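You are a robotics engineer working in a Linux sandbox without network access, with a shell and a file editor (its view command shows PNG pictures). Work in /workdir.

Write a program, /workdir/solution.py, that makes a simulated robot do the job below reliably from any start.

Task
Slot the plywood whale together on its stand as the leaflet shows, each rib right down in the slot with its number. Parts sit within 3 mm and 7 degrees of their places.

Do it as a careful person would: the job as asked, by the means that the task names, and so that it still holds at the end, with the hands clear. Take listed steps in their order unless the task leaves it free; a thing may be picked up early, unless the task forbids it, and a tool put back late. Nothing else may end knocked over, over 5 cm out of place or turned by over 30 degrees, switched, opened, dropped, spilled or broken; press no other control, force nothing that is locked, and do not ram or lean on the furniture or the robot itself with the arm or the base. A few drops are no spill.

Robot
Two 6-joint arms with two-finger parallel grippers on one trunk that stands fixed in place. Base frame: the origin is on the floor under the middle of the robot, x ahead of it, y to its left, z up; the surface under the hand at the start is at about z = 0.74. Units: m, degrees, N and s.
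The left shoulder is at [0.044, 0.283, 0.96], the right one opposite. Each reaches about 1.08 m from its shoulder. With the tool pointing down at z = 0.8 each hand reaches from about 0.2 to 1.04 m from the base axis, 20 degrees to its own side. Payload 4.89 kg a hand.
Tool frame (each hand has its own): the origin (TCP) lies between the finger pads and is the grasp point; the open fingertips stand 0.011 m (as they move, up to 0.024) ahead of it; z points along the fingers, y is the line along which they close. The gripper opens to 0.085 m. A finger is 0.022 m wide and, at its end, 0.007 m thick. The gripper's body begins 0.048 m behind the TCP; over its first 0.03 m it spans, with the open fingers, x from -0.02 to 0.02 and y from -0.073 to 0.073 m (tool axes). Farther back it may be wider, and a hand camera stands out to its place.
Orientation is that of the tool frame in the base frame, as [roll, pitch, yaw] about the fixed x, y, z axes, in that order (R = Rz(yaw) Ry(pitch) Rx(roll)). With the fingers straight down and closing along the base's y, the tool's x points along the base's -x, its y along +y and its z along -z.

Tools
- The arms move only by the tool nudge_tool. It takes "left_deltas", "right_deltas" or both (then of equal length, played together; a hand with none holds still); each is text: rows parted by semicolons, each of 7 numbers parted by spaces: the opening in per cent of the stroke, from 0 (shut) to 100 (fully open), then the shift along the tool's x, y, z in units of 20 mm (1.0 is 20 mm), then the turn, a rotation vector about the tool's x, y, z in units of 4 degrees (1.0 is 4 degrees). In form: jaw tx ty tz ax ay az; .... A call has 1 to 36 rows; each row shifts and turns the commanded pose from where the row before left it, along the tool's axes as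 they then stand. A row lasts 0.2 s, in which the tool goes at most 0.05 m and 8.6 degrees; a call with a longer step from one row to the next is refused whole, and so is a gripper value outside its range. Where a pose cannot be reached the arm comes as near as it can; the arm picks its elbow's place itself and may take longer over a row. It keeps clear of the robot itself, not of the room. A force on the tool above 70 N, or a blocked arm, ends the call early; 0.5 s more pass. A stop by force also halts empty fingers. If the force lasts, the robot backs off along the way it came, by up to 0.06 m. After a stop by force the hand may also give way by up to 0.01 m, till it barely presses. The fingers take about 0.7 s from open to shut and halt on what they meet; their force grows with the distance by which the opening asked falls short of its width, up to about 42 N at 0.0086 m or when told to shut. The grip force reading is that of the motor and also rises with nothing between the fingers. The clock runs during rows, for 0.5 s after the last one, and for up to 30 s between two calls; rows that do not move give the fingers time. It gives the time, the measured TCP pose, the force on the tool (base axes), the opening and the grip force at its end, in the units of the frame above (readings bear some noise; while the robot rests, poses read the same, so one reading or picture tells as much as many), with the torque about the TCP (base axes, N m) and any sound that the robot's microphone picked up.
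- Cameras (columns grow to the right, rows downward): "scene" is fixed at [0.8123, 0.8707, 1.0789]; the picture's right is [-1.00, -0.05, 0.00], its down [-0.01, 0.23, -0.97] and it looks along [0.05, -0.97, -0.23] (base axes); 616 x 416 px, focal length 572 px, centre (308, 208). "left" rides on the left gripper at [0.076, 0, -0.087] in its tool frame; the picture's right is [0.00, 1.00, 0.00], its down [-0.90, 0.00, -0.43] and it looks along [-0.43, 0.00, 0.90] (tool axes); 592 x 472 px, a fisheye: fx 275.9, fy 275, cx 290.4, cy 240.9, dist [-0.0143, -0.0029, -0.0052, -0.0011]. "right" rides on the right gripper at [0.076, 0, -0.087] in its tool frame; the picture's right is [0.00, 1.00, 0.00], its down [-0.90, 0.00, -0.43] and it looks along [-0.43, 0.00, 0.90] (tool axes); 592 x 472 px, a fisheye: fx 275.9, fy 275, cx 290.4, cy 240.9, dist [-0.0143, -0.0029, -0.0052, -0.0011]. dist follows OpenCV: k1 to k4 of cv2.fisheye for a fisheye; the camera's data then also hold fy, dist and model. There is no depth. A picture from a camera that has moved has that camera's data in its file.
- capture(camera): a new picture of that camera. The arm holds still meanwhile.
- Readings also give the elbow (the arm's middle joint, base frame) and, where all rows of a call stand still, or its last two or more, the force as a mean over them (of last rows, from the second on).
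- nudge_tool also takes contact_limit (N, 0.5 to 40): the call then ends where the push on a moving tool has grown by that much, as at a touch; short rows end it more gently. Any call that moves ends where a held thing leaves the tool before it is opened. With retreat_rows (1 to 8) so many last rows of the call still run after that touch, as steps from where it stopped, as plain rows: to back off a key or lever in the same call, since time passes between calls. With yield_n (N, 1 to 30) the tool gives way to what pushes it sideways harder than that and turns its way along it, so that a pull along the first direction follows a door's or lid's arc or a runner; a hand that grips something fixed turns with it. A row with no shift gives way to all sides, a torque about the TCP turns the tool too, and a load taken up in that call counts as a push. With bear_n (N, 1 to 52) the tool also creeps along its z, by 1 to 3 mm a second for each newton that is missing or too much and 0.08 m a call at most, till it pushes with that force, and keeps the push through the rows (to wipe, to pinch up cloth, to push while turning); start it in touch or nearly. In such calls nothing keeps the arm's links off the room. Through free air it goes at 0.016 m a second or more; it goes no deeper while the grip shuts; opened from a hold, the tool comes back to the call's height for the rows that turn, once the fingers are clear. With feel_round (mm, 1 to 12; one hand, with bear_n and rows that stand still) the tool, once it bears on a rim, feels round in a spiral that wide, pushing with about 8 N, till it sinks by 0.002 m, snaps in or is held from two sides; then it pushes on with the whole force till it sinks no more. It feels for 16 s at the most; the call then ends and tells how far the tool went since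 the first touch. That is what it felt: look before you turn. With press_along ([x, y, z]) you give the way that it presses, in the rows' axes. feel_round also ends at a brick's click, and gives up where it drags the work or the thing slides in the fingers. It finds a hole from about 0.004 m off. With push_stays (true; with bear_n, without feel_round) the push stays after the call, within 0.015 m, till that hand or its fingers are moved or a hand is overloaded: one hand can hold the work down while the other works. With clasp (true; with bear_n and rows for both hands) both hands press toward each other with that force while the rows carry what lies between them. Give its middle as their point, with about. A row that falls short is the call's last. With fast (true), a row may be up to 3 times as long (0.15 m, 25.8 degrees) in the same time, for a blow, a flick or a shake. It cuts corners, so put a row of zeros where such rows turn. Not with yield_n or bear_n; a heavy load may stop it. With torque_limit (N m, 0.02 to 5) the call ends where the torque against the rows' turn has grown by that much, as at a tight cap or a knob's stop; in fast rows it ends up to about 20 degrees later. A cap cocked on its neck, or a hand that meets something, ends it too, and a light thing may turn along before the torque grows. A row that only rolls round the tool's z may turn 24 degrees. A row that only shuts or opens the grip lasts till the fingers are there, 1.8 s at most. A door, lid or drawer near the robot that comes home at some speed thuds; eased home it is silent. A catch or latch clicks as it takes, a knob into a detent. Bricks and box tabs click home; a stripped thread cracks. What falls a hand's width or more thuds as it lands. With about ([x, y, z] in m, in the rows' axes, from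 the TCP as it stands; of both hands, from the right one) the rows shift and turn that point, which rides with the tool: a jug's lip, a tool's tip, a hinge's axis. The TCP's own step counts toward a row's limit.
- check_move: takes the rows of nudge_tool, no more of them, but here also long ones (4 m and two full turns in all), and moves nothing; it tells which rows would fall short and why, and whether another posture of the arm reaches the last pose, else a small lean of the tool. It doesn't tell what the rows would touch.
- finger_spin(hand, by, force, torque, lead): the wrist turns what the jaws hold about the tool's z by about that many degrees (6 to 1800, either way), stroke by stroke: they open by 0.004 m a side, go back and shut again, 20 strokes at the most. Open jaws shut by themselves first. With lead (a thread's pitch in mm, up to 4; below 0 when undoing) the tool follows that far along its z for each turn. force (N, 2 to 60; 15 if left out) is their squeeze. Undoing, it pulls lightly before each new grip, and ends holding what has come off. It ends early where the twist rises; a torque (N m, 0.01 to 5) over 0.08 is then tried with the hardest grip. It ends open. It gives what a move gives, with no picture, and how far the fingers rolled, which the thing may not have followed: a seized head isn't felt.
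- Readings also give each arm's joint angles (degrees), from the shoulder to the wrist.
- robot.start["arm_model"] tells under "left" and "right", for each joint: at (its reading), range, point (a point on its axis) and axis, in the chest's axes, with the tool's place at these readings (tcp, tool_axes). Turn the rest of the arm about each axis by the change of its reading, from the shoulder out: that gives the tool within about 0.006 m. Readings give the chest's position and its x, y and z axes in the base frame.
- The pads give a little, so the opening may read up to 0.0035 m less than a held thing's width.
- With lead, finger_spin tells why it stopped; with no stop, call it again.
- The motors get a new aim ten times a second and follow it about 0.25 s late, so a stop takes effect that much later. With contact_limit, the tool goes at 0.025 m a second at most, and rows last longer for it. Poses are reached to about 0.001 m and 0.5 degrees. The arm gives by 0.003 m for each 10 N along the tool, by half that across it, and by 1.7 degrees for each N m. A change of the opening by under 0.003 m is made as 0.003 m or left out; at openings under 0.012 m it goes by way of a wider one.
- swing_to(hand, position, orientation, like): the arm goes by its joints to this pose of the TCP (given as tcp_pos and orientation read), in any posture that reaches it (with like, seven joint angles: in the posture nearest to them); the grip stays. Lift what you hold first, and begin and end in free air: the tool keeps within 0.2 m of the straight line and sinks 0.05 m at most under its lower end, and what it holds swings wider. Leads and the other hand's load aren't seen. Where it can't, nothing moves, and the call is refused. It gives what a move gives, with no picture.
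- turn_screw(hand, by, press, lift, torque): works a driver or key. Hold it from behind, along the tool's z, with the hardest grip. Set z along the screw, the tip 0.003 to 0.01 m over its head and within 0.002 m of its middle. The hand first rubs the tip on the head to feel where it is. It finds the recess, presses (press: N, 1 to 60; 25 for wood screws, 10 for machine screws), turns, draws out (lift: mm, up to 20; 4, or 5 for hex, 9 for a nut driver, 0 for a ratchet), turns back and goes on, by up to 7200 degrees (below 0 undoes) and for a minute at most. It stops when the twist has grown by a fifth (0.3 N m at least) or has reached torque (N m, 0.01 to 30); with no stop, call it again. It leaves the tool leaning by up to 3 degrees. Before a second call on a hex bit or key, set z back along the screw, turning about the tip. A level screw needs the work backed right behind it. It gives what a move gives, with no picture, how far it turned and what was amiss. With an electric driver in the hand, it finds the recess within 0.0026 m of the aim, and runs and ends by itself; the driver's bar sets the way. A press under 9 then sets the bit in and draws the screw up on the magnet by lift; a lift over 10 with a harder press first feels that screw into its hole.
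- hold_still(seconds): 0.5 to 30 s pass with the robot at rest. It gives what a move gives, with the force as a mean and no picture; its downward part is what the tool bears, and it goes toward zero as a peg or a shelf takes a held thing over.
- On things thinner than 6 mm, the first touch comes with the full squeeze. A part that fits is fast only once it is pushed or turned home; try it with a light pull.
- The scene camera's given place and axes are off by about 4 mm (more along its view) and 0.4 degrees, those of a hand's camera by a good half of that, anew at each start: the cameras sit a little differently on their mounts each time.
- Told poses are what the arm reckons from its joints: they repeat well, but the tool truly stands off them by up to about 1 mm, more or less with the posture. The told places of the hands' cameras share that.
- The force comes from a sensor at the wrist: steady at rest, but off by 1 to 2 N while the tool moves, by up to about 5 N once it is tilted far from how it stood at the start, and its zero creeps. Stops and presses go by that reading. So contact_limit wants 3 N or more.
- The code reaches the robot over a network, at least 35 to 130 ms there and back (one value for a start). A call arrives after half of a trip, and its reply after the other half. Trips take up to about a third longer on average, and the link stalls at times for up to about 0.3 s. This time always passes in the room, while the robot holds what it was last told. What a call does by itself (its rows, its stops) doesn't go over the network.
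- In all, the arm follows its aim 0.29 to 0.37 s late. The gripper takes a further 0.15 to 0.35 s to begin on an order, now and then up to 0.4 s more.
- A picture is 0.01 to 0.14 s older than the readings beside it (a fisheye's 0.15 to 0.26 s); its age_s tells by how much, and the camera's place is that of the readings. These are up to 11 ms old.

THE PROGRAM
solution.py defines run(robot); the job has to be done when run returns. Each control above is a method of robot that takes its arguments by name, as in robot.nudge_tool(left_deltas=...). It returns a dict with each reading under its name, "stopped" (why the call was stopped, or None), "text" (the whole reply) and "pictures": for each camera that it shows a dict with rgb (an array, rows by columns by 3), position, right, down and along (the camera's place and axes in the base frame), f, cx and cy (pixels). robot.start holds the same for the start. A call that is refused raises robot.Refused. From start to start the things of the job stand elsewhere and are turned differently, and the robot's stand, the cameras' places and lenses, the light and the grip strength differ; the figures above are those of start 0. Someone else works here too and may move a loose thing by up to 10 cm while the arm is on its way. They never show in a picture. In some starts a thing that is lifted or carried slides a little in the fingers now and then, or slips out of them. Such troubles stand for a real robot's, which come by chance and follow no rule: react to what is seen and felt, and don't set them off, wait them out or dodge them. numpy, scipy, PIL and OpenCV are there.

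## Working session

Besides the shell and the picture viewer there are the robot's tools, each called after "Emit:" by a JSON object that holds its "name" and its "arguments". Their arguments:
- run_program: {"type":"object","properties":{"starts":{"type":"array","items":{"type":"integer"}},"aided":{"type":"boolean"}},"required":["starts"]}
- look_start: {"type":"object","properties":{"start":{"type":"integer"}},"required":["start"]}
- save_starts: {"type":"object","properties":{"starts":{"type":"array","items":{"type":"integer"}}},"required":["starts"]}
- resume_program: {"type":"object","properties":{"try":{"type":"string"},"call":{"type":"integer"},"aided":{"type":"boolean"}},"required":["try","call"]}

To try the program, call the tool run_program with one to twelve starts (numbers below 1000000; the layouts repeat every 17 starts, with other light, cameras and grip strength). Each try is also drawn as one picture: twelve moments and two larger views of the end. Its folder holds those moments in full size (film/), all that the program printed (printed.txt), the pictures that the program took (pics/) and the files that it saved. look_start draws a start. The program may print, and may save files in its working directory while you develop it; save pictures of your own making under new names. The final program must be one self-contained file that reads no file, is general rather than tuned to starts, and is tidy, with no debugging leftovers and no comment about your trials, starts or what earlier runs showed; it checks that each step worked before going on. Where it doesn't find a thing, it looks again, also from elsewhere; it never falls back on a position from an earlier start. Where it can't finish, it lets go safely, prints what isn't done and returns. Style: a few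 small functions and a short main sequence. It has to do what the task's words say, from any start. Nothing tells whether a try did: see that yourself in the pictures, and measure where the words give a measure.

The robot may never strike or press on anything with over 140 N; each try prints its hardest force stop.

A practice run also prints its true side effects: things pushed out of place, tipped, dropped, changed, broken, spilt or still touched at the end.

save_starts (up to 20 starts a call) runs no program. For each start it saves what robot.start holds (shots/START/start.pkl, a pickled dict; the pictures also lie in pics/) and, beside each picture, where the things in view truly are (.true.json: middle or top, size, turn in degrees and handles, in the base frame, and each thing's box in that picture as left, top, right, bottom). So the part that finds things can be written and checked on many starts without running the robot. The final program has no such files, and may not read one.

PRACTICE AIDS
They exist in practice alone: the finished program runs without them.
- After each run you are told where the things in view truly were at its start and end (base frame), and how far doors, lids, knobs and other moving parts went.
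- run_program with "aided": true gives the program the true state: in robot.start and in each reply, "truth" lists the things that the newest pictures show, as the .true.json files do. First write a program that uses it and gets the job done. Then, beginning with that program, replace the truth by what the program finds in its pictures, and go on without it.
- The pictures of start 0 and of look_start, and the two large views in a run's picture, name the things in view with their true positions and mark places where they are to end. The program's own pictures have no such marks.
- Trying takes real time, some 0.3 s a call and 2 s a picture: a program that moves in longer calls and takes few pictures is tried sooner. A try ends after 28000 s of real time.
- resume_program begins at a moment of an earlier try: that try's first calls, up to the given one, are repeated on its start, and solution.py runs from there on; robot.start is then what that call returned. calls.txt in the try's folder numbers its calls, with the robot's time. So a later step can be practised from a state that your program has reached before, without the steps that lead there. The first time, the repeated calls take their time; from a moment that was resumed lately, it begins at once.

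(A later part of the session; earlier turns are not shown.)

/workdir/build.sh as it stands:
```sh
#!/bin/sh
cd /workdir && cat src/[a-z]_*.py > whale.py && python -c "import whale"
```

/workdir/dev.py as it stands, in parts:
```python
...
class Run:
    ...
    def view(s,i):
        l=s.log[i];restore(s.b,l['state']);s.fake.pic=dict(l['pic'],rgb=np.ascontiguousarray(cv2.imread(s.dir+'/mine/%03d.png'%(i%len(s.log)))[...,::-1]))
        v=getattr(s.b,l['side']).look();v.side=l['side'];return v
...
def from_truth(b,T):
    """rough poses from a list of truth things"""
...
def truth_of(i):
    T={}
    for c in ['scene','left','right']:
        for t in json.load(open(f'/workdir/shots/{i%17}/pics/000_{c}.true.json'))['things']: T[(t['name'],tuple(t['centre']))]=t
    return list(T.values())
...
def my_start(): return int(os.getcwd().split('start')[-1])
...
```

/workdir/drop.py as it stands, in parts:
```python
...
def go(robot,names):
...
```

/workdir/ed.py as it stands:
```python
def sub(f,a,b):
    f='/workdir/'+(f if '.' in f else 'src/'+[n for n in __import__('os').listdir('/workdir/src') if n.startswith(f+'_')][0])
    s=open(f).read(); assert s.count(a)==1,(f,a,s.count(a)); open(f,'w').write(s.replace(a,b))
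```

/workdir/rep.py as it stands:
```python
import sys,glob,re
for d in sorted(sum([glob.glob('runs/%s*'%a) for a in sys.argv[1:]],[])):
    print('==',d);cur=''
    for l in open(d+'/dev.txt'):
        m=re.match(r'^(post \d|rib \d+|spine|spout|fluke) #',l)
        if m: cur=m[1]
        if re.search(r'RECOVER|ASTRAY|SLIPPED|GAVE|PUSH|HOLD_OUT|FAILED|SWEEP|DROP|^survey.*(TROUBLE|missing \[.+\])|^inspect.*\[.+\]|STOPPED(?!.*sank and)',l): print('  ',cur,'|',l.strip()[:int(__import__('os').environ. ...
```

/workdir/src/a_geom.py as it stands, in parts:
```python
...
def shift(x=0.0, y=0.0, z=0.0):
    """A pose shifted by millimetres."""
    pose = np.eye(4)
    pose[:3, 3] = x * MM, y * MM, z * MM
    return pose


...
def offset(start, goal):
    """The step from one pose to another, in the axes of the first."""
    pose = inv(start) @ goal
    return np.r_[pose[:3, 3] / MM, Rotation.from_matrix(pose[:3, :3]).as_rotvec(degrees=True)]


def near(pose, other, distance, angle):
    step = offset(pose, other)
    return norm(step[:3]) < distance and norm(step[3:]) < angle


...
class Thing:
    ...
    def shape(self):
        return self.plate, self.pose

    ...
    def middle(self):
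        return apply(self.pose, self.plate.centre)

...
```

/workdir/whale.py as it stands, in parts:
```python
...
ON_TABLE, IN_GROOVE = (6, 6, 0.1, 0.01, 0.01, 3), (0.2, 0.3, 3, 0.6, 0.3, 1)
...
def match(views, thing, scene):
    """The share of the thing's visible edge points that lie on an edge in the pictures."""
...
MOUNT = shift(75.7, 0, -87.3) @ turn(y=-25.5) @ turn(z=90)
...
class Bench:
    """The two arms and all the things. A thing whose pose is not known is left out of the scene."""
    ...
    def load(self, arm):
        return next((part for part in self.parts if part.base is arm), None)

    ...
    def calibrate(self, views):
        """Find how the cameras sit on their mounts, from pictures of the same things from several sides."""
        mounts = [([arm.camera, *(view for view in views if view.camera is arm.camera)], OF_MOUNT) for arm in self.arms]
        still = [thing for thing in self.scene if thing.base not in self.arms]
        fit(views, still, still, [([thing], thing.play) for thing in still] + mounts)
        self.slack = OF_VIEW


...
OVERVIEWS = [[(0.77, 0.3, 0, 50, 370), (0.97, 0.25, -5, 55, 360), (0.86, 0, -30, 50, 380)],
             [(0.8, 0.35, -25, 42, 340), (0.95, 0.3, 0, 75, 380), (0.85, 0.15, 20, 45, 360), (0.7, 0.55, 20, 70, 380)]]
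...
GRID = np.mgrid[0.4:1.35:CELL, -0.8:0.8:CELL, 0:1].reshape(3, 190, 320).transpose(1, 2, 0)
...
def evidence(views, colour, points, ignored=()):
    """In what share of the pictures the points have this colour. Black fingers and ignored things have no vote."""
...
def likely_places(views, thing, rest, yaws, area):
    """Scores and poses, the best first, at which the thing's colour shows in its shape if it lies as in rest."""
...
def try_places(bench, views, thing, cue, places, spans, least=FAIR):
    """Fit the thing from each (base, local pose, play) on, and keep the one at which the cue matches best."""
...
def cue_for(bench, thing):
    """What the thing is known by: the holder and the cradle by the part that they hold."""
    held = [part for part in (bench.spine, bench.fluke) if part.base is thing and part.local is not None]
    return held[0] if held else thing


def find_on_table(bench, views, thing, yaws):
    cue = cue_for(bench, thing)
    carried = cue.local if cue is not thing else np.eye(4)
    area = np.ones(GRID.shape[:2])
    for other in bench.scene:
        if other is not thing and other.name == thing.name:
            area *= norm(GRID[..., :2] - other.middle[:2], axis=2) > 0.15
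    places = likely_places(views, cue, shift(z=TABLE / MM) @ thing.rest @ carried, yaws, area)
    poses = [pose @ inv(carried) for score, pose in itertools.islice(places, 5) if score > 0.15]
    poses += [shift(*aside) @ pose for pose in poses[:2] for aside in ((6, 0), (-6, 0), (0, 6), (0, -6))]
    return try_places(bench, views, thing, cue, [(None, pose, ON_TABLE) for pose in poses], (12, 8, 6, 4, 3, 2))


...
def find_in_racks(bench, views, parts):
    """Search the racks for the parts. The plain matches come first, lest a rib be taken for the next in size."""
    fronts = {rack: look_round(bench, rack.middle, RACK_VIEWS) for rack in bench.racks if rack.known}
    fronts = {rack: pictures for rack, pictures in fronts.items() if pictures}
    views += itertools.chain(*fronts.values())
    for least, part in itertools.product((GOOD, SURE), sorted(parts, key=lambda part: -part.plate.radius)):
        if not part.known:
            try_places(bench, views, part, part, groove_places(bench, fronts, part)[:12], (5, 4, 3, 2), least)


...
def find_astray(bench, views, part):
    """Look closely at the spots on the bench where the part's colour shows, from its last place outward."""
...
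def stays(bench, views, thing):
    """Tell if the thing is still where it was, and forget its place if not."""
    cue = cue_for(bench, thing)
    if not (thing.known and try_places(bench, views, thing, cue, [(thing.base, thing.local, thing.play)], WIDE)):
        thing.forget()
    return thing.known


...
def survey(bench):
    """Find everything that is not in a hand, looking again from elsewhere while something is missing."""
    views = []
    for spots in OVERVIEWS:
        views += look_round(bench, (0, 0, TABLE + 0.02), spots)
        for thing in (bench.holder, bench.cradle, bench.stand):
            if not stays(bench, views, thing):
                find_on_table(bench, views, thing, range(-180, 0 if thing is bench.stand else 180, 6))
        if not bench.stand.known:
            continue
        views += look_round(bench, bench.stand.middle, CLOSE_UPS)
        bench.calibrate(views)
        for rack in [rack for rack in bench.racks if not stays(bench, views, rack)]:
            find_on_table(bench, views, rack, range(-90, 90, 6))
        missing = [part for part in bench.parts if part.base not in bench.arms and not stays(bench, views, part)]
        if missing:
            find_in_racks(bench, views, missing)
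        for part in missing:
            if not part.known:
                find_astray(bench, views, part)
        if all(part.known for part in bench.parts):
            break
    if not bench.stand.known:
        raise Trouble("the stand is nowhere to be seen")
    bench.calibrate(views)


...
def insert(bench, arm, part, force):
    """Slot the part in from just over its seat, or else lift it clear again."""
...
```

```bash
cd /workdir && W=170 python rep.py 047
```

```text
== runs/047_start124
   fluke | SWEEP #455  |14.0 14.1 14.1 13.9 11.8 1.8 |-0.3
== runs/047_start125
    | ASTRAY post 2 [ 0.77 -0.35  0.82] 6 False
    | ASTRAY post 2 [ 1.03 -0.07  0.79] 4 False
    | ASTRAY post 2 [ 0.85 -0.4   0.78] 6 False
    | ASTRAY rib 2 [ 0.77 -0.35  0.82] 6 True [ 794.1 -475.2  791.1] yaw -116.64 zrow [ 1.2 88.6 -0.6] match 0.69 vs truth [0. 1. 0.]
    | ASTRAY rib 3 [ 0.84 -0.36  0.8 ] 6 True [ 771.1 -354.   788.4] yaw -116.80 zrow [-0.7 89.3 -0. ] match 0.80 vs truth [0. 1. 0.]
    | ASTRAY rib 5 [ 0.84 -0.36  0.8 ] 6 True [ 842.5 -379.1  782.7] yaw 63.27 zrow [-1.1 88.9  0. ] match 0.68 vs truth [1. 1. 1.]
    | ASTRAY rib 7 [ 1.03 -0.07  0.79] 4 False
    | ASTRAY rib 7 [ 0.7  -0.33  0.8 ] 6 False
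    | ASTRAY rib 7 [ 0.73 -0.44  0.78] 6 True [ 723.7 -447.9  775. ] yaw 63.19 zrow [ 0.3 89.7 -0. ] match 0.68 vs truth [-0.  0.  0.]
    | ASTRAY rib 9 [ 1.03 -0.07  0.79] 4 False
    | ASTRAY rib 9 [ 0.7  -0.33  0.77] 6 False
    | ASTRAY rib 9 [ 1.06 -0.25  0.84] 4 False
   spine | SLIPPED -1.4 -5.9 -0.1 0.1 -0.0 -2.8
   rib 4 | SLIPPED -0.6 -20.5 0.6 -1.1 -0.3 1.7
   rib 8 | # 504 nudge_tool STOPPED stopped in row 4 (left hand): the held thing left the tool; the commanded pose is now the measured one
   rib 8 | RECOVER #504 it has slipped out of the fingers
   fluke | SWEEP #687  |14.1 14.2 14.1 14.0 13.9 11.3 0.1 |-0.1
== runs/047_start126
   fluke | SWEEP #471  |13.9 13.7 13.5 13.6 13.7 11.9 8.2 |-0.7
== runs/047_start127
   fluke | SWEEP #495  |13.8 13.7 13.9 13.8 12.8 10.4 2.5 |-0.4
== runs/047_start128
    | ASTRAY post 2 [ 0.86 -0.22  0.8 ] 6 False
    | ASTRAY post 2 [ 0.86 -0.32  0.8 ] 6 False
    | ASTRAY post 2 [ 0.77 -0.19  0.83] 6 False
    | ASTRAY rib 2 [ 0.86 -0.22  0.8 ] 6 False
    | ASTRAY rib 2 [ 0.86 -0.32  0.8 ] 6 True [ 863.4 -336.5  791.4] yaw 86.03 zrow [ 0.3 89.6  0.3] match 0.57 vs truth [ 0. -1.  0.]
    | ASTRAY rib 3 [ 0.86 -0.22  0.8 ] 6 False
    | ASTRAY rib 3 [ 0.79 -0.34  0.78] 6 True [ 795.3 -233.8  789.3] yaw -94.21 zrow [-0.4 89.6  0.1] match 0.73 vs truth [ 0. -1.  1.]
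    | ASTRAY rib 5 [ 0.86 -0.22  0.8 ] 6 True [ 870.9 -229.   783.3] yaw 85.99 zrow [-0.5 89.5  0.2] match 0.64 vs truth [-0. -1.  1.]
    | ASTRAY rib 7 [ 0.79 -0.34  0.78] 6 True [ 788.1 -338.   775.8] yaw -94.10 zrow [-1.6 88.2 -0.7] match 0.65 vs truth [ 0. -1.  1.]
    | ASTRAY rib 9 [ 0.72 -0.23  0.8 ] 6 False
    | ASTRAY rib 9 [1.1 0.  0.8] 4 False
    | ASTRAY rib 9 [ 0.72 -0.34  0.77] 6 True [ 714.  -327.3  769.3] yaw 85.43 zrow [11.6 78.   3.3] match 0.63 vs truth [-0. -0.  1.]
   rib 1 | SLIPPED -0.1 -19.8 -0.2 -0.3 -0.0 0.4
   rib 3 | SLIPPED 7.1 -13.3 0.2 -0.1 0.4 -0.7
   rib 3 | PUSH_HOME #407 True
   rib 7 | # 507 nudge_tool STOPPED stopped in row 18 (right hand): the held thing left the tool; the commanded pose is now the measured one
   rib 7 | RECOVER #507 it has slipped out of the fingers
   rib 7 | ASTRAY rib 7 [ 0.67 -0.07  0.74] 6 True [651.3 -65.1 743.2] yaw -16.00 zrow [ 1.1 -0.2 88.9] match 0.85 vs truth [ 0. -0.  0.]
   rib 7 | HOLD_OUT #569 True [ 699.  -119.8  931.1] yaw -30.00 zrow [ 0.2 60.  30. ] [ 52. -30. -30.]
   rib 9 | SLIPPED 0.0 0.3 -0.4 -0.2 1.4 -4.4
   fluke | SWEEP #764  |14.2 14.3 14.2 14.3 14.0 12.0 0.3 |-0.2
== runs/047_start129
   fluke | SWEEP #481  |14.3 14.5 14.4 14.3 14.4 14.2 12.6 12.4 12.6 |14.6 14.5 14.4 14.5 12.5 8.0 |0.1
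== runs/047_start131
   post 1 | SLIPPED -9.5 -22.6 -0.1 -0.1 -0.9 -9.8
   post 1 | RECOVER #49 it has slid in the fingers
   post 1 | HOLD_OUT #52 True [700.1 121.2 902.3] yaw 30.24 zrow [-0.1 89.9 -0. ] [  -2.    2. -150.]
   post 2 | SLIPPED 0.1 -5.1 -0.1 -0.0 -0.6 -0.4
   post 2 | PUSH_HOME #125 True
   rib 8 | # 371 nudge_tool STOPPED stopped in row 10 (left hand): the held thing left the tool; the commanded pose is now the measured one
   rib 8 | RECOVER #371 it has slipped out of the fingers
   fluke | SWEEP #576  |14.2 14.3 14.3 14.4 14.2 14.3 11.5 0.2 |-0.2
== runs/047_start133
   fluke | SWEEP #479  |13.7 13.9 14.0 13.8 13.7 11.2 0.0 |-0.2
```

```bash
cd /workdir && for s in 125 128; do grep -nE "^  find|^survey" runs/047_start$s/dev.txt | cut -c1-200; done; grep -A14 "RECOVER #504" runs/047_start125/dev.txt | cut -c1-220;  grep -A14 "RECOVER #371" runs/047_start131/dev.txt | cut -c1-220
```

```text
1:  find holder True [945.1  54.3 746. ] yaw 5.96 zrow  vs truth [3. 1. 1.]
2:  find cradle True [ 930.7 -357.9  740. ] yaw -91.60  vs truth [ 1.  2. -0.]
3:  find stand True [781.5 -78.3 752. ] yaw -77.85 zro vs truth [ 3.  1. -0.]
4:  find rack True [747. 194. 746.] yaw 0.71 zrow [ 0 
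5:  find rack False  
18:  find rack True [ 748.8 -399.1  745.9] yaw -26.86  
19:survey #206  ['-1.0 0.4 -2.2 0.0 -0.1 -0.1', '-0.3 -0.1 -4.2 -0.1 0.1 0.3'] missing []
151:survey #542  ['-1.5 -0.5 -2.7 -0.1 -0.0 -0.0', '-0.6 -0.5 -4.5 -0.2 0.1 0.3'] missing []
1:  find holder True [963.   89.3 746. ] yaw 2.76 zrow  vs truth [1. 0. 1.]
2:  find cradle True [ 982.3 -317.5  740. ] yaw -89.56  vs truth [-3.  1.  0.]
3:  find stand True [757.6   4.5 752. ] yaw -71.13 zro vs truth [-0. -1.  0.]
4:  find rack True [758.8 298.5 746. ] yaw -8.30 zrow 
5:  find rack False  
18:  find rack True [ 792.1 -283.4  745.9] yaw -4.14 z 
19:survey #214  ['0.9 -3.2 0.3 0.0 -0.1 -0.0', '0.9 -0.5 4.2 -0.1 -0.1 -0.0'] missing []
140:  find holder True [975.1  86.  746. ] yaw 1.26 zrow  
142:survey #559  ['1.1 -3.3 0.2 0.0 -0.1 0.0', '1.5 -1.0 4.0 -0.1 -0.2 0.0'] missing []
  RECOVER #504 it has slipped out of the fingers
survey #542  ['-1.5 -0.5 -2.7 -0.1 -0.0 -0.0', '-0.6 -0.5 -4.5 -0.2 0.1 0.3'] missing []
  confirm #545 [194] rib 8 0.85 moved -0.0 0.0 -0.3 -0.1 0.0 0.1  
  grip  left swing [-20.  -1. -90.] at [-24.  30.  -0.] lean 0 spare 241 width 6 closing -133
  confirm #547 [194, 195] rib 8 0.84/0.89 moved 0.0 -0.0 -0.0 -0.1 -0.0 -0.1  
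  picked #551 left F 0.3 0.7 -0.1 w 5.9
  confirm #555 [196, 197] rib 8 0.85/0.46 spine 0.79/0.83 moved -1.1 0.4 1.0 -0.0 -0.2 0.4  
  confirm #558 [198, 199] rib 8 0.78/0.63 spine 0.80/0.82 moved 0.3 -0.1 0.1 -0.1 0.5 -0.2  
    lower #560 -0.4 46.2 -0.1 0.0 -0.2 0.0 -> 0.2 35.9 0.2 F 0.6 -0.8 0.6 True
    lower #561 0.2 35.9 0.2 0.0 -0.1 0.0 -> -0.4 3.4 0.2 F 0.9 -0.4 0.6 True
    press #565 1.1:0 -0.5:3 -0.7:7 -0.4:2 side 2
  placed #569  stand [777.8 -76.1 751.7] yaw -77.75 zro
  confirm #569 [200, 201] rib 8 0.82/0.99 spine 0.81/0.82 moved 0.6 0.4 -0.3 -0.4 0.2 0.0  SEAT -0.2 -0.0 0.0 -0.3 0.0 0.1
rib 9 #569 t=1343 11:56:27
  confirm #572 [202] rib 9 0.89 moved 0.0 0.1 -0.0 -0.0 -0.0 -0.1  
  RECOVER #371 it has slipped out of the fingers
  find holder True [ 902.2 -375.2  746. ] yaw -161.54 
survey #410  ['-2.5 1.4 1.9 -0.2 0.2 -0.2', '1.9 1.2 4.5 0.1 0.1 0.3'] missing []
  confirm #412 [119] rib 8 0.89 moved -0.0 0.0 -0.2 -0.1 0.0 0.0  
  grip  left swing [-40.   0. -90.] at [-30.  25.  -0.] lean 0 spare 162 width 6 closing -113
  confirm #414 [119, 120] rib 8 0.90/0.75 moved -0.1 0.1 -0.0 -0.1 0.0 0.4  
  picked #417 left F 1.2 -1.9 1.3 w 6.1
  confirm #421 [121, 122] rib 8 0.87/0.84 spine 0.83/0.75 moved 0.3 -0.6 -0.5 -0.0 0.2 0.5  
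  confirm #424 [123, 124] rib 8 0.79/0.60 spine 0.78/0.73 moved -0.2 -0.2 0.2 -0.0 0.6 -0.1  
    lower #430 -0.7 46.8 -0.0 0.1 0.0 -0.1 -> -0.3 36.3 -0.0 F -0.8 0.2 -2.9 True
    lower #431 -0.3 36.3 -0.0 0.1 -0.1 -0.1 -> -0.2 2.1 0.1 F -0.4 -0.2 -3.3 True
    press #435 -0.1:-3 -0.5:-0 -0.4:3 -0.2:-2 side 1
  placed #439  stand [ 872.6 -108.1  751.6] yaw -88.32 
  confirm #439 [125, 126] rib 8 0.72/0.92 spine 0.76/0.77 moved 0.1 0.2 0.1 -0.3 0.1 -0.0  SEAT -0.2 0.0 0.1 -0.1 0.0 0.0
rib 9 #439 t=1005 11:50:39
```

```bash
cd /workdir && export OMP_NUM_THREADS=1 OPENBLAS_NUM_THREADS=1
cat > t15.py <<'EOF'
from dev import *
def test(n,pic=False):
    R=Run(n);V=[R.view(i) for i in range(12)];b=Bench(R.fake)
    for v in V: v.camera=getattr(b,v.side).camera;v.local=MOUNT.copy()
    t=Bench(R.fake);from_truth(t,truth_of(int(R.dir.split('start')[-1])))
    for thing in (b.holder,b.cradle,b.stand): find_on_table(b,V[:6],thing,range(-180,0 if thing is b.stand else 180,6))
    b.calibrate(V)
    for rack in b.racks:
        area=np.ones(GRID.shape[:2])
        for o in b.scene:
            if o is not rack and o.name=='rack': area*=norm(GRID[...,:2]-o.middle[:2],axis=2)>.15
        for sc,pose in itertools.islice(likely_places(V,rack,shift(z=740)@rack.rest,range(-90,90,6),area),5):
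            tr=min(t.racks,key=lambda r:norm(r.middle-pose[:3,3]))
            try_places(b,V,rack,rack,[(None,pose,ON_TABLE)],(12,8,6,4,3,2),0)
            print(n,'%.2f'%sc,offset(tr.pose,pose)[[0,2,4]].round(0),'->',offset(tr.pose,rack.pose)[[0,2,4]].round(1),'%.2f'%match(V,rack,b.scene))
            rack.local=None
        find_on_table(b,V,rack,range(-90,90,6))
    if pic:
        e=evidence(V,'grey',GRID+[0,0,.755]);cv2.imwrite('v/a.png',cv2.resize(np.uint8(e*255),None,fx=3,fy=3)[::-1,::-1])
for n in sys.argv[1:]: test(n,True)
EOF
python t15.py 047_start128 047_start125
```

```text
047_start128 0.59 [3. 3. 2.] -> [ 0.2 -5.1 -0.3] 0.65
047_start128 0.58 [-2.  4. 92.] -> [-4.3 -0.1 89.6] 0.34
047_start128 0.54 [ -2.   9. -82.] -> [ -1.    8.3 -83.6] 0.23
047_start128 0.53 [-316. -361.    8.] -> [-319.9 -360.2    7.1] 0.11
047_start128 0.51 [-311. -362.  -82.] -> [-311.7 -360.6  -82.5] 0.09
047_start128 0.53 [-316. -361.    8.] -> [-319.9 -360.2    7.1] 0.11
047_start128 0.51 [-311. -362.  -82.] -> [-311.7 -360.6  -82.5] 0.09
047_start128 0.49 [-262.  437.    4.] -> [-261.3  438.2    3.4] 0.41
047_start128 0.49 [-328. -369.   92.] -> [-325.8 -369.6   91.6] 0.08
047_start128 0.47 [-261.  442.  -86.] -> [-263.3  442.8  -86.2] 0.45
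047_start125 0.57 [ 3. -2. -1.] -> [-0.  -6.  -0.3] 0.69
047_start125 0.55 [  3.  -2. -91.] -> [  4.8  -1.1 -90.2] 0.36
047_start125 0.52 [-233. -516.    5.] -> [-231.1 -516.2    6.2] 0.07
047_start125 0.50 [-238. -511.  -91.] -> [-241.8 -510.1  -92. ] 0.06
047_start125 0.50 [-2.  3. 83.] -> [-1.3  1.4 86.4] 0.24
047_start125 0.52 [-233. -516.    5.] -> [-231.1 -516.2    6.2] 0.07
047_start125 0.50 [-238. -511.  -91.] -> [-241.8 -510.1  -92. ] 0.06
047_start125 0.48 [-238. -521.   83.] -> [-239.7 -521.1   82.7] 0.04
047_start125 0.47 [-228. -536.   23.] -> [-228.9 -536.1   22.9] 0.06
047_start125 0.46 [-233. -526.  -73.] -> [-235.7 -526.1  -73.8] 0.07
```

View /workdir/v/a.png

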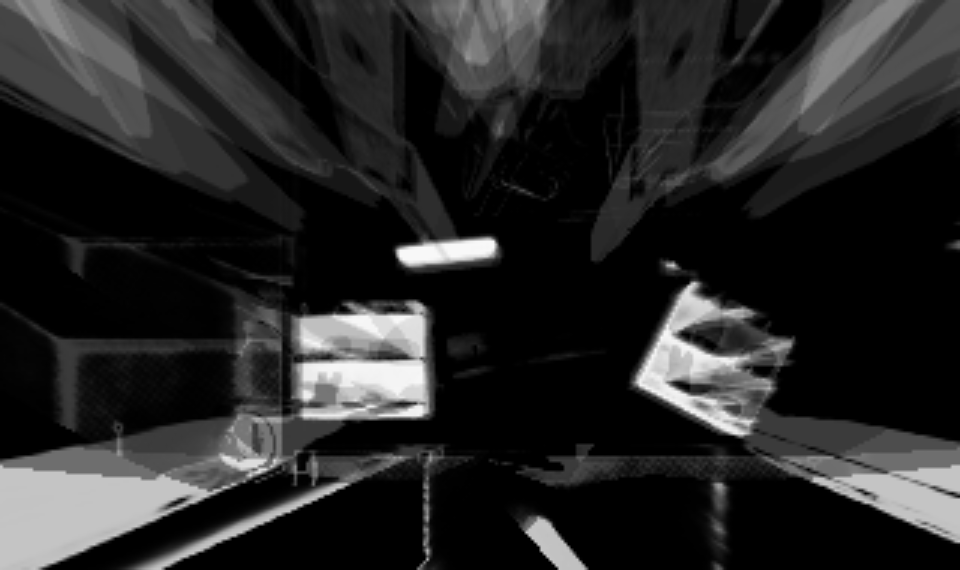

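```bash
cd /workdir && export OMP_NUM_THREADS=1 OPENBLAS_NUM_THREADS=1 && python - <<'EOF'
from ed import sub
sub('e','''    area = np.ones(GRID.shape[:2])
''','''    area = GRID[..., 0] > 0.6
''')
sub('e','''            area *= norm(GRID''','''            area &= norm(GRID''')
sub('e','itertools.islice(places, 5) if','itertools.islice(places, 10) if')
sub('e','''        for thing in (bench.holder, bench.cradle, bench.stand):
            if not stays(bench, views, thing):
''','''        laden = [thing for thing in (bench.holder, bench.cradle) if cue_for(bench, thing) is not thing]
        for thing in (*laden, bench.stand):
            if not stays(bench, views, thing):
''')
sub('e','''            if not part.known:
                find_astray(bench, views, part)
''','''            if not part.known and (part.last_seen is not None or spots is OVERVIEWS[-1]):
                find_astray(bench, views, part)
''')
EOF
./build.sh
cat > t15.py <<'EOF'
from dev import *
def test(n):
    R=Run(n);V=[R.view(i) for i in range(12)];b=Bench(R.fake)
    for v in V: v.camera=getattr(b,v.side).camera;v.local=MOUNT.copy()
    t=Bench(R.fake);from_truth(t,truth_of(int(R.dir.split('start')[-1])))
    tp=W.try_places;out=[]
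    def try_places(bench,views,thing,cue,places,*a):
        r=tp(bench,views,thing,cue,places,*a)
        out.append('%s %s'%(thing.name,'rank %d m %.2f'%(next((i for i,p in enumerate(places) if near(p[1],thing.pose,18,12)),-1),match(views,cue,b.scene)) if r else 'FAIL'));return r
    W.try_places=try_places
    for thing in (b.holder,b.cradle,b.stand): find_on_table(b,V[:6],thing,range(-180,0 if thing is b.stand else 180,6))
    b.calibrate(V)
    for rack in b.racks: find_on_table(b,V,rack,range(-90,90,6))
    W.try_places=tp
    print(n,' | '.join(out),['%.0f'%(min(norm(r.middle-q.middle) for q in t.racks)*1e3) for r in b.racks if r.known],flush=True)
for n in sys.argv[1:]: test(n)
EOF
ls runs | grep -E '^04[67]' | timeout 550 xargs -P2 -n4 python t15.py
```

```text
046_start112 holder rank 0 m 0.56 | cradle rank 5 m 0.52 | stand rank 0 m 0.58 | rack rank 4 m 0.73 | rack rank 0 m 0.69 ['0', '5']
046_start116 holder rank 0 m 0.46 | cradle rank 0 m 0.58 | stand rank 0 m 0.67 | rack rank 0 m 0.73 | rack rank 0 m 0.69 ['1', '5']
046_start102 holder rank 0 m 0.64 | cradle rank 0 m 0.49 | stand rank 0 m 0.43 | rack rank 1 m 0.70 | rack rank 0 m 0.67 ['2', '5']
046_start103 holder rank 0 m 0.61 | cradle rank 0 m 0.47 | stand rank 0 m 0.53 | rack rank 3 m 0.69 | rack rank 0 m 0.63 ['0', '6']
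046_start121 holder rank 0 m 0.59 | cradle rank 0 m 0.60 | stand rank 0 m 0.38 | rack rank 3 m 0.67 | rack rank 0 m 0.67 ['6', '1']
046_start123 holder rank 0 m 0.47 | cradle rank 0 m 0.67 | stand rank 0 m 0.45 | rack rank 2 m 0.71 | rack rank 0 m 0.70 ['1', '6']
046_start105 holder rank 0 m 0.57 | cradle rank 0 m 0.38 | stand rank 0 m 0.42 | rack rank 2 m 0.66 | rack rank 0 m 0.66 ['1', '5']
047_start124 holder rank 0 m 0.51 | cradle rank 0 m 0.45 | stand rank 0 m 0.38 | rack rank 1 m 0.75 | rack rank 0 m 0.69 ['0', '6']
046_start108 holder rank 0 m 0.50 | cradle rank 0 m 0.40 | stand rank 0 m 0.33 | rack rank 5 m 0.69 | rack rank 0 m 0.64 ['1', '6']
047_start125 holder rank 0 m 0.47 | cradle rank 0 m 0.66 | stand rank 0 m 0.55 | rack rank 6 m 0.71 | rack rank 0 m 0.69 ['1', '6']
047_start126 holder rank 0 m 0.40 | cradle rank 0 m 0.32 | stand rank 0 m 0.36 | rack rank 1 m 0.71 | rack rank 0 m 0.68 ['0', '5']
047_start128 holder rank 0 m 0.53 | cradle rank 0 m 0.40 | stand rank 0 m 0.42 | rack rank 6 m 0.67 | rack rank 0 m 0.65 ['1', '5']
047_start127 holder rank 0 m 0.53 | cradle rank 0 m 0.42 | stand rank 0 m 0.21 | rack rank 0 m 0.68 | rack rank 0 m 0.66 ['0', '5']
047_start129 holder rank 0 m 0.38 | cradle rank 0 m 0.40 | stand rank 0 m 0.44 | rack rank 5 m 0.70 | rack rank 0 m 0.67 ['1', '5']
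047_start131 holder rank 0 m 0.58 | cradle rank 0 m 0.45 | stand rank 0 m 0.49 | rack rank 2 m 0.68 | rack rank 0 m 0.65 ['2', '5']
047_start133 holder rank 0 m 0.48 | cradle rank 0 m 0.65 | stand rank 0 m 0.60 | rack rank 0 m 0.73 | rack rank 0 m 0.70 ['1', '6']
```

```bash
cd /workdir && grep -B6 -A8 "RECOVER #276" runs/038_start103/dev.txt | cut -c1-200; ls runs/047_start125; grep -l "has been moved\|not where it was" runs/*/printed.txt runs/*/dev.txt 2>/dev/null; cat > t16.py <<'EOF'
"""things whose true place changed between two pictures although no hand had them"""
import pickle,sys,glob,numpy as np
for d in sorted(sum([glob.glob('runs/%s*'%a) for a in sys.argv[1:]],[])):
    try: L=pickle.load(open(d+'/log.pkl','rb'))
    except Exception: continue
    first={};out=[]
    for l in L:
        for t in l['truth'] or []:
            if 'centre' not in t: continue
            k=(t['name'],tuple(np.round(sorted(t['size']),3))) if t['name']!='forked post' else None
            if k is None: continue
            c=np.array(t['centre'])
            if k in first and .008<np.linalg.norm((c-first[k])[:2]) and abs(c[2]-first[k][2])<.002 and c[2]<.8: out.append((t['name'],l['call'],((c-first[k])*1e3).round().tolist()))
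            first[k]=c
    print(d,out,sorted({t['name'] for l in L for t in l['truth'] or []}) if d.endswith('124') else '')
EOF
python t16.py 028 038 045 047
```

```text
  confirm #271 [71, 72] rib 4 0.78/0.82 spine 0.92/0.78 moved 1.2 -0.1 0.2 -0.2 -0.0 -0.0  SEAT 0.1 0.5 0.1 -0.6 -0.1 -0.0
rib 5 #271 t=551 03:24:43
  confirm #274 [73] rib 5 0.82 moved 0.0 0.1 -0.5 0.1 0.0 -0.5  
  grip  right swing [ -0.   1. 100.] at [18. 31. -0.] lean 0 spare 147 width 6 closing 90
  confirm #276 [73, 74] rib 5 0.84/0.39 moved -0.0 0.1 0.1 0.1 -0.1 -0.3  
  picked #276 TROUBLE it has been moved
  RECOVER #276 it has been moved
survey #302  ['0.1 2.1 -0.1 -0.3 -0.0 0.1', '-1.6 -0.0 0.8 0.1 0.1 0.1'] missing []
  confirm #304 [87] rib 5 0.82 moved -0.0 0.1 -0.7 -0.0 0.0 -0.5  
  grip  right swing [  0.   1. 100.] at [18. 31. -0.] lean 0 spare 148 width 6 closing 90
  confirm #306 [87, 88] rib 5 0.83/0.67 moved -0.1 0.1 0.1 -0.0 -0.0 0.3  
  picked #310 right F 1.0 0.8 -0.6 w 6.0
  confirm #314 [89, 90] rib 5 0.74/0.84 spine 0.80/0.82 moved 0.9 0.6 0.0 -0.0 0.1 -0.5  
  confirm #317 [91, 92] rib 5 0.73/0.62 spine 0.75/0.83 moved -0.1 0.1 -0.1 -0.2 -0.5 -0.2  
    lower #323 0.8 67.8 -0.6 -0.0 -0.1 -0.1 -> 0.8 57.3 -0.6 F 1.3 0.7 0.4 True
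calls.txt
dev.txt
film
film.png
log.pkl
mine
pics
printed.txt
solution.py
runs/028_start55/printed.txt
runs/038_start103/printed.txt
runs/038_start108/printed.txt
runs/042_start111/printed.txt
runs/042_start113/printed.txt
runs/044_start130/printed.txt
runs/045_start130/printed.txt
runs/028_start55/dev.txt
runs/038_start103/dev.txt
runs/038_start108/dev.txt
runs/042_start111/dev.txt
runs/042_start113/dev.txt
runs/045_start130/dev.txt
runs/028_start36 [] 
runs/028_start45 [] 
runs/028_start46 [] 
runs/028_start55 [] 
runs/038_start100 [] 
runs/038_start101 [] 
runs/038_start102 [] 
runs/038_start103 [] 
runs/038_start105 [] 
runs/038_start107 [] 
runs/038_start108 [] 
runs/038_start109 [] 
runs/045_start114 [] 
runs/045_start115 [('slotted rack', 150, [76.0, 521.0, 0.0]), ('slotted strip', 150, [13.0, -1.0, 0.0]), ('slotted rack', 168, [-76.0, -521.0, 0.0]), ('slotted rack', 177, [76.0, 521.0, 0.0]), ('slotted rack', 307, [-76.0, -521.0, 0.0]), ('slotted rack', 420, [76.0, 521.0, 0.0])] 
runs/045_start116 [] 
runs/045_start117 [] 
runs/045_start118 [] 
runs/045_start119 [] 
runs/045_start120 [] 
runs/045_start121 [] 
runs/045_start123 [] 
runs/045_start130 [] 
runs/047_start124 [] ['forked post', 'tail fluke', 'water spout', 'whale rib', 'whale spine', 'whale stand']
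runs/047_start125 [('whale rib', 509, [0.0, 9.0, 0.0])] 
runs/047_start126 [] 
runs/047_start127 [] 
runs/047_start128 [] 
runs/047_start129 [] 
runs/047_start131 [('slotted rack', 194, [-14.0, 575.0, 0.0]), ('slotted rack', 215, [14.0, -575.0, 0.0]), ('slotted rack', 222, [-14.0, 575.0, 0.0]), ('slotted strip', 282, [11.0, -1.0, 0.0]), ('slotted rack', 444, [14.0, -575.0, 0.0])] 
runs/047_start133 [] 
```

```bash
cd /workdir && cat > solution.py <<'EOF'
import sys; sys.path.insert(0,'/workdir')
import drop,dev
PLAN={140:['post 1','rib 1','rib 5','spout'],141:['spine','rib 2','rib 9','fluke'],142:['post 2','rib 3','rib 10','spout'],143:['spine','rib 1','rib 4','fluke'],
144:['post 1','rib 2','rib 6','fluke'],145:['spine','rib 3','rib 7','spout'],146:['post 2','rib 1','rib 2','rib 8'],147:['rib 4','rib 5','spout','fluke']}
def run(robot): drop.go(robot,PLAN[dev.my_start()])
EOF
```

```text
(no output)
```

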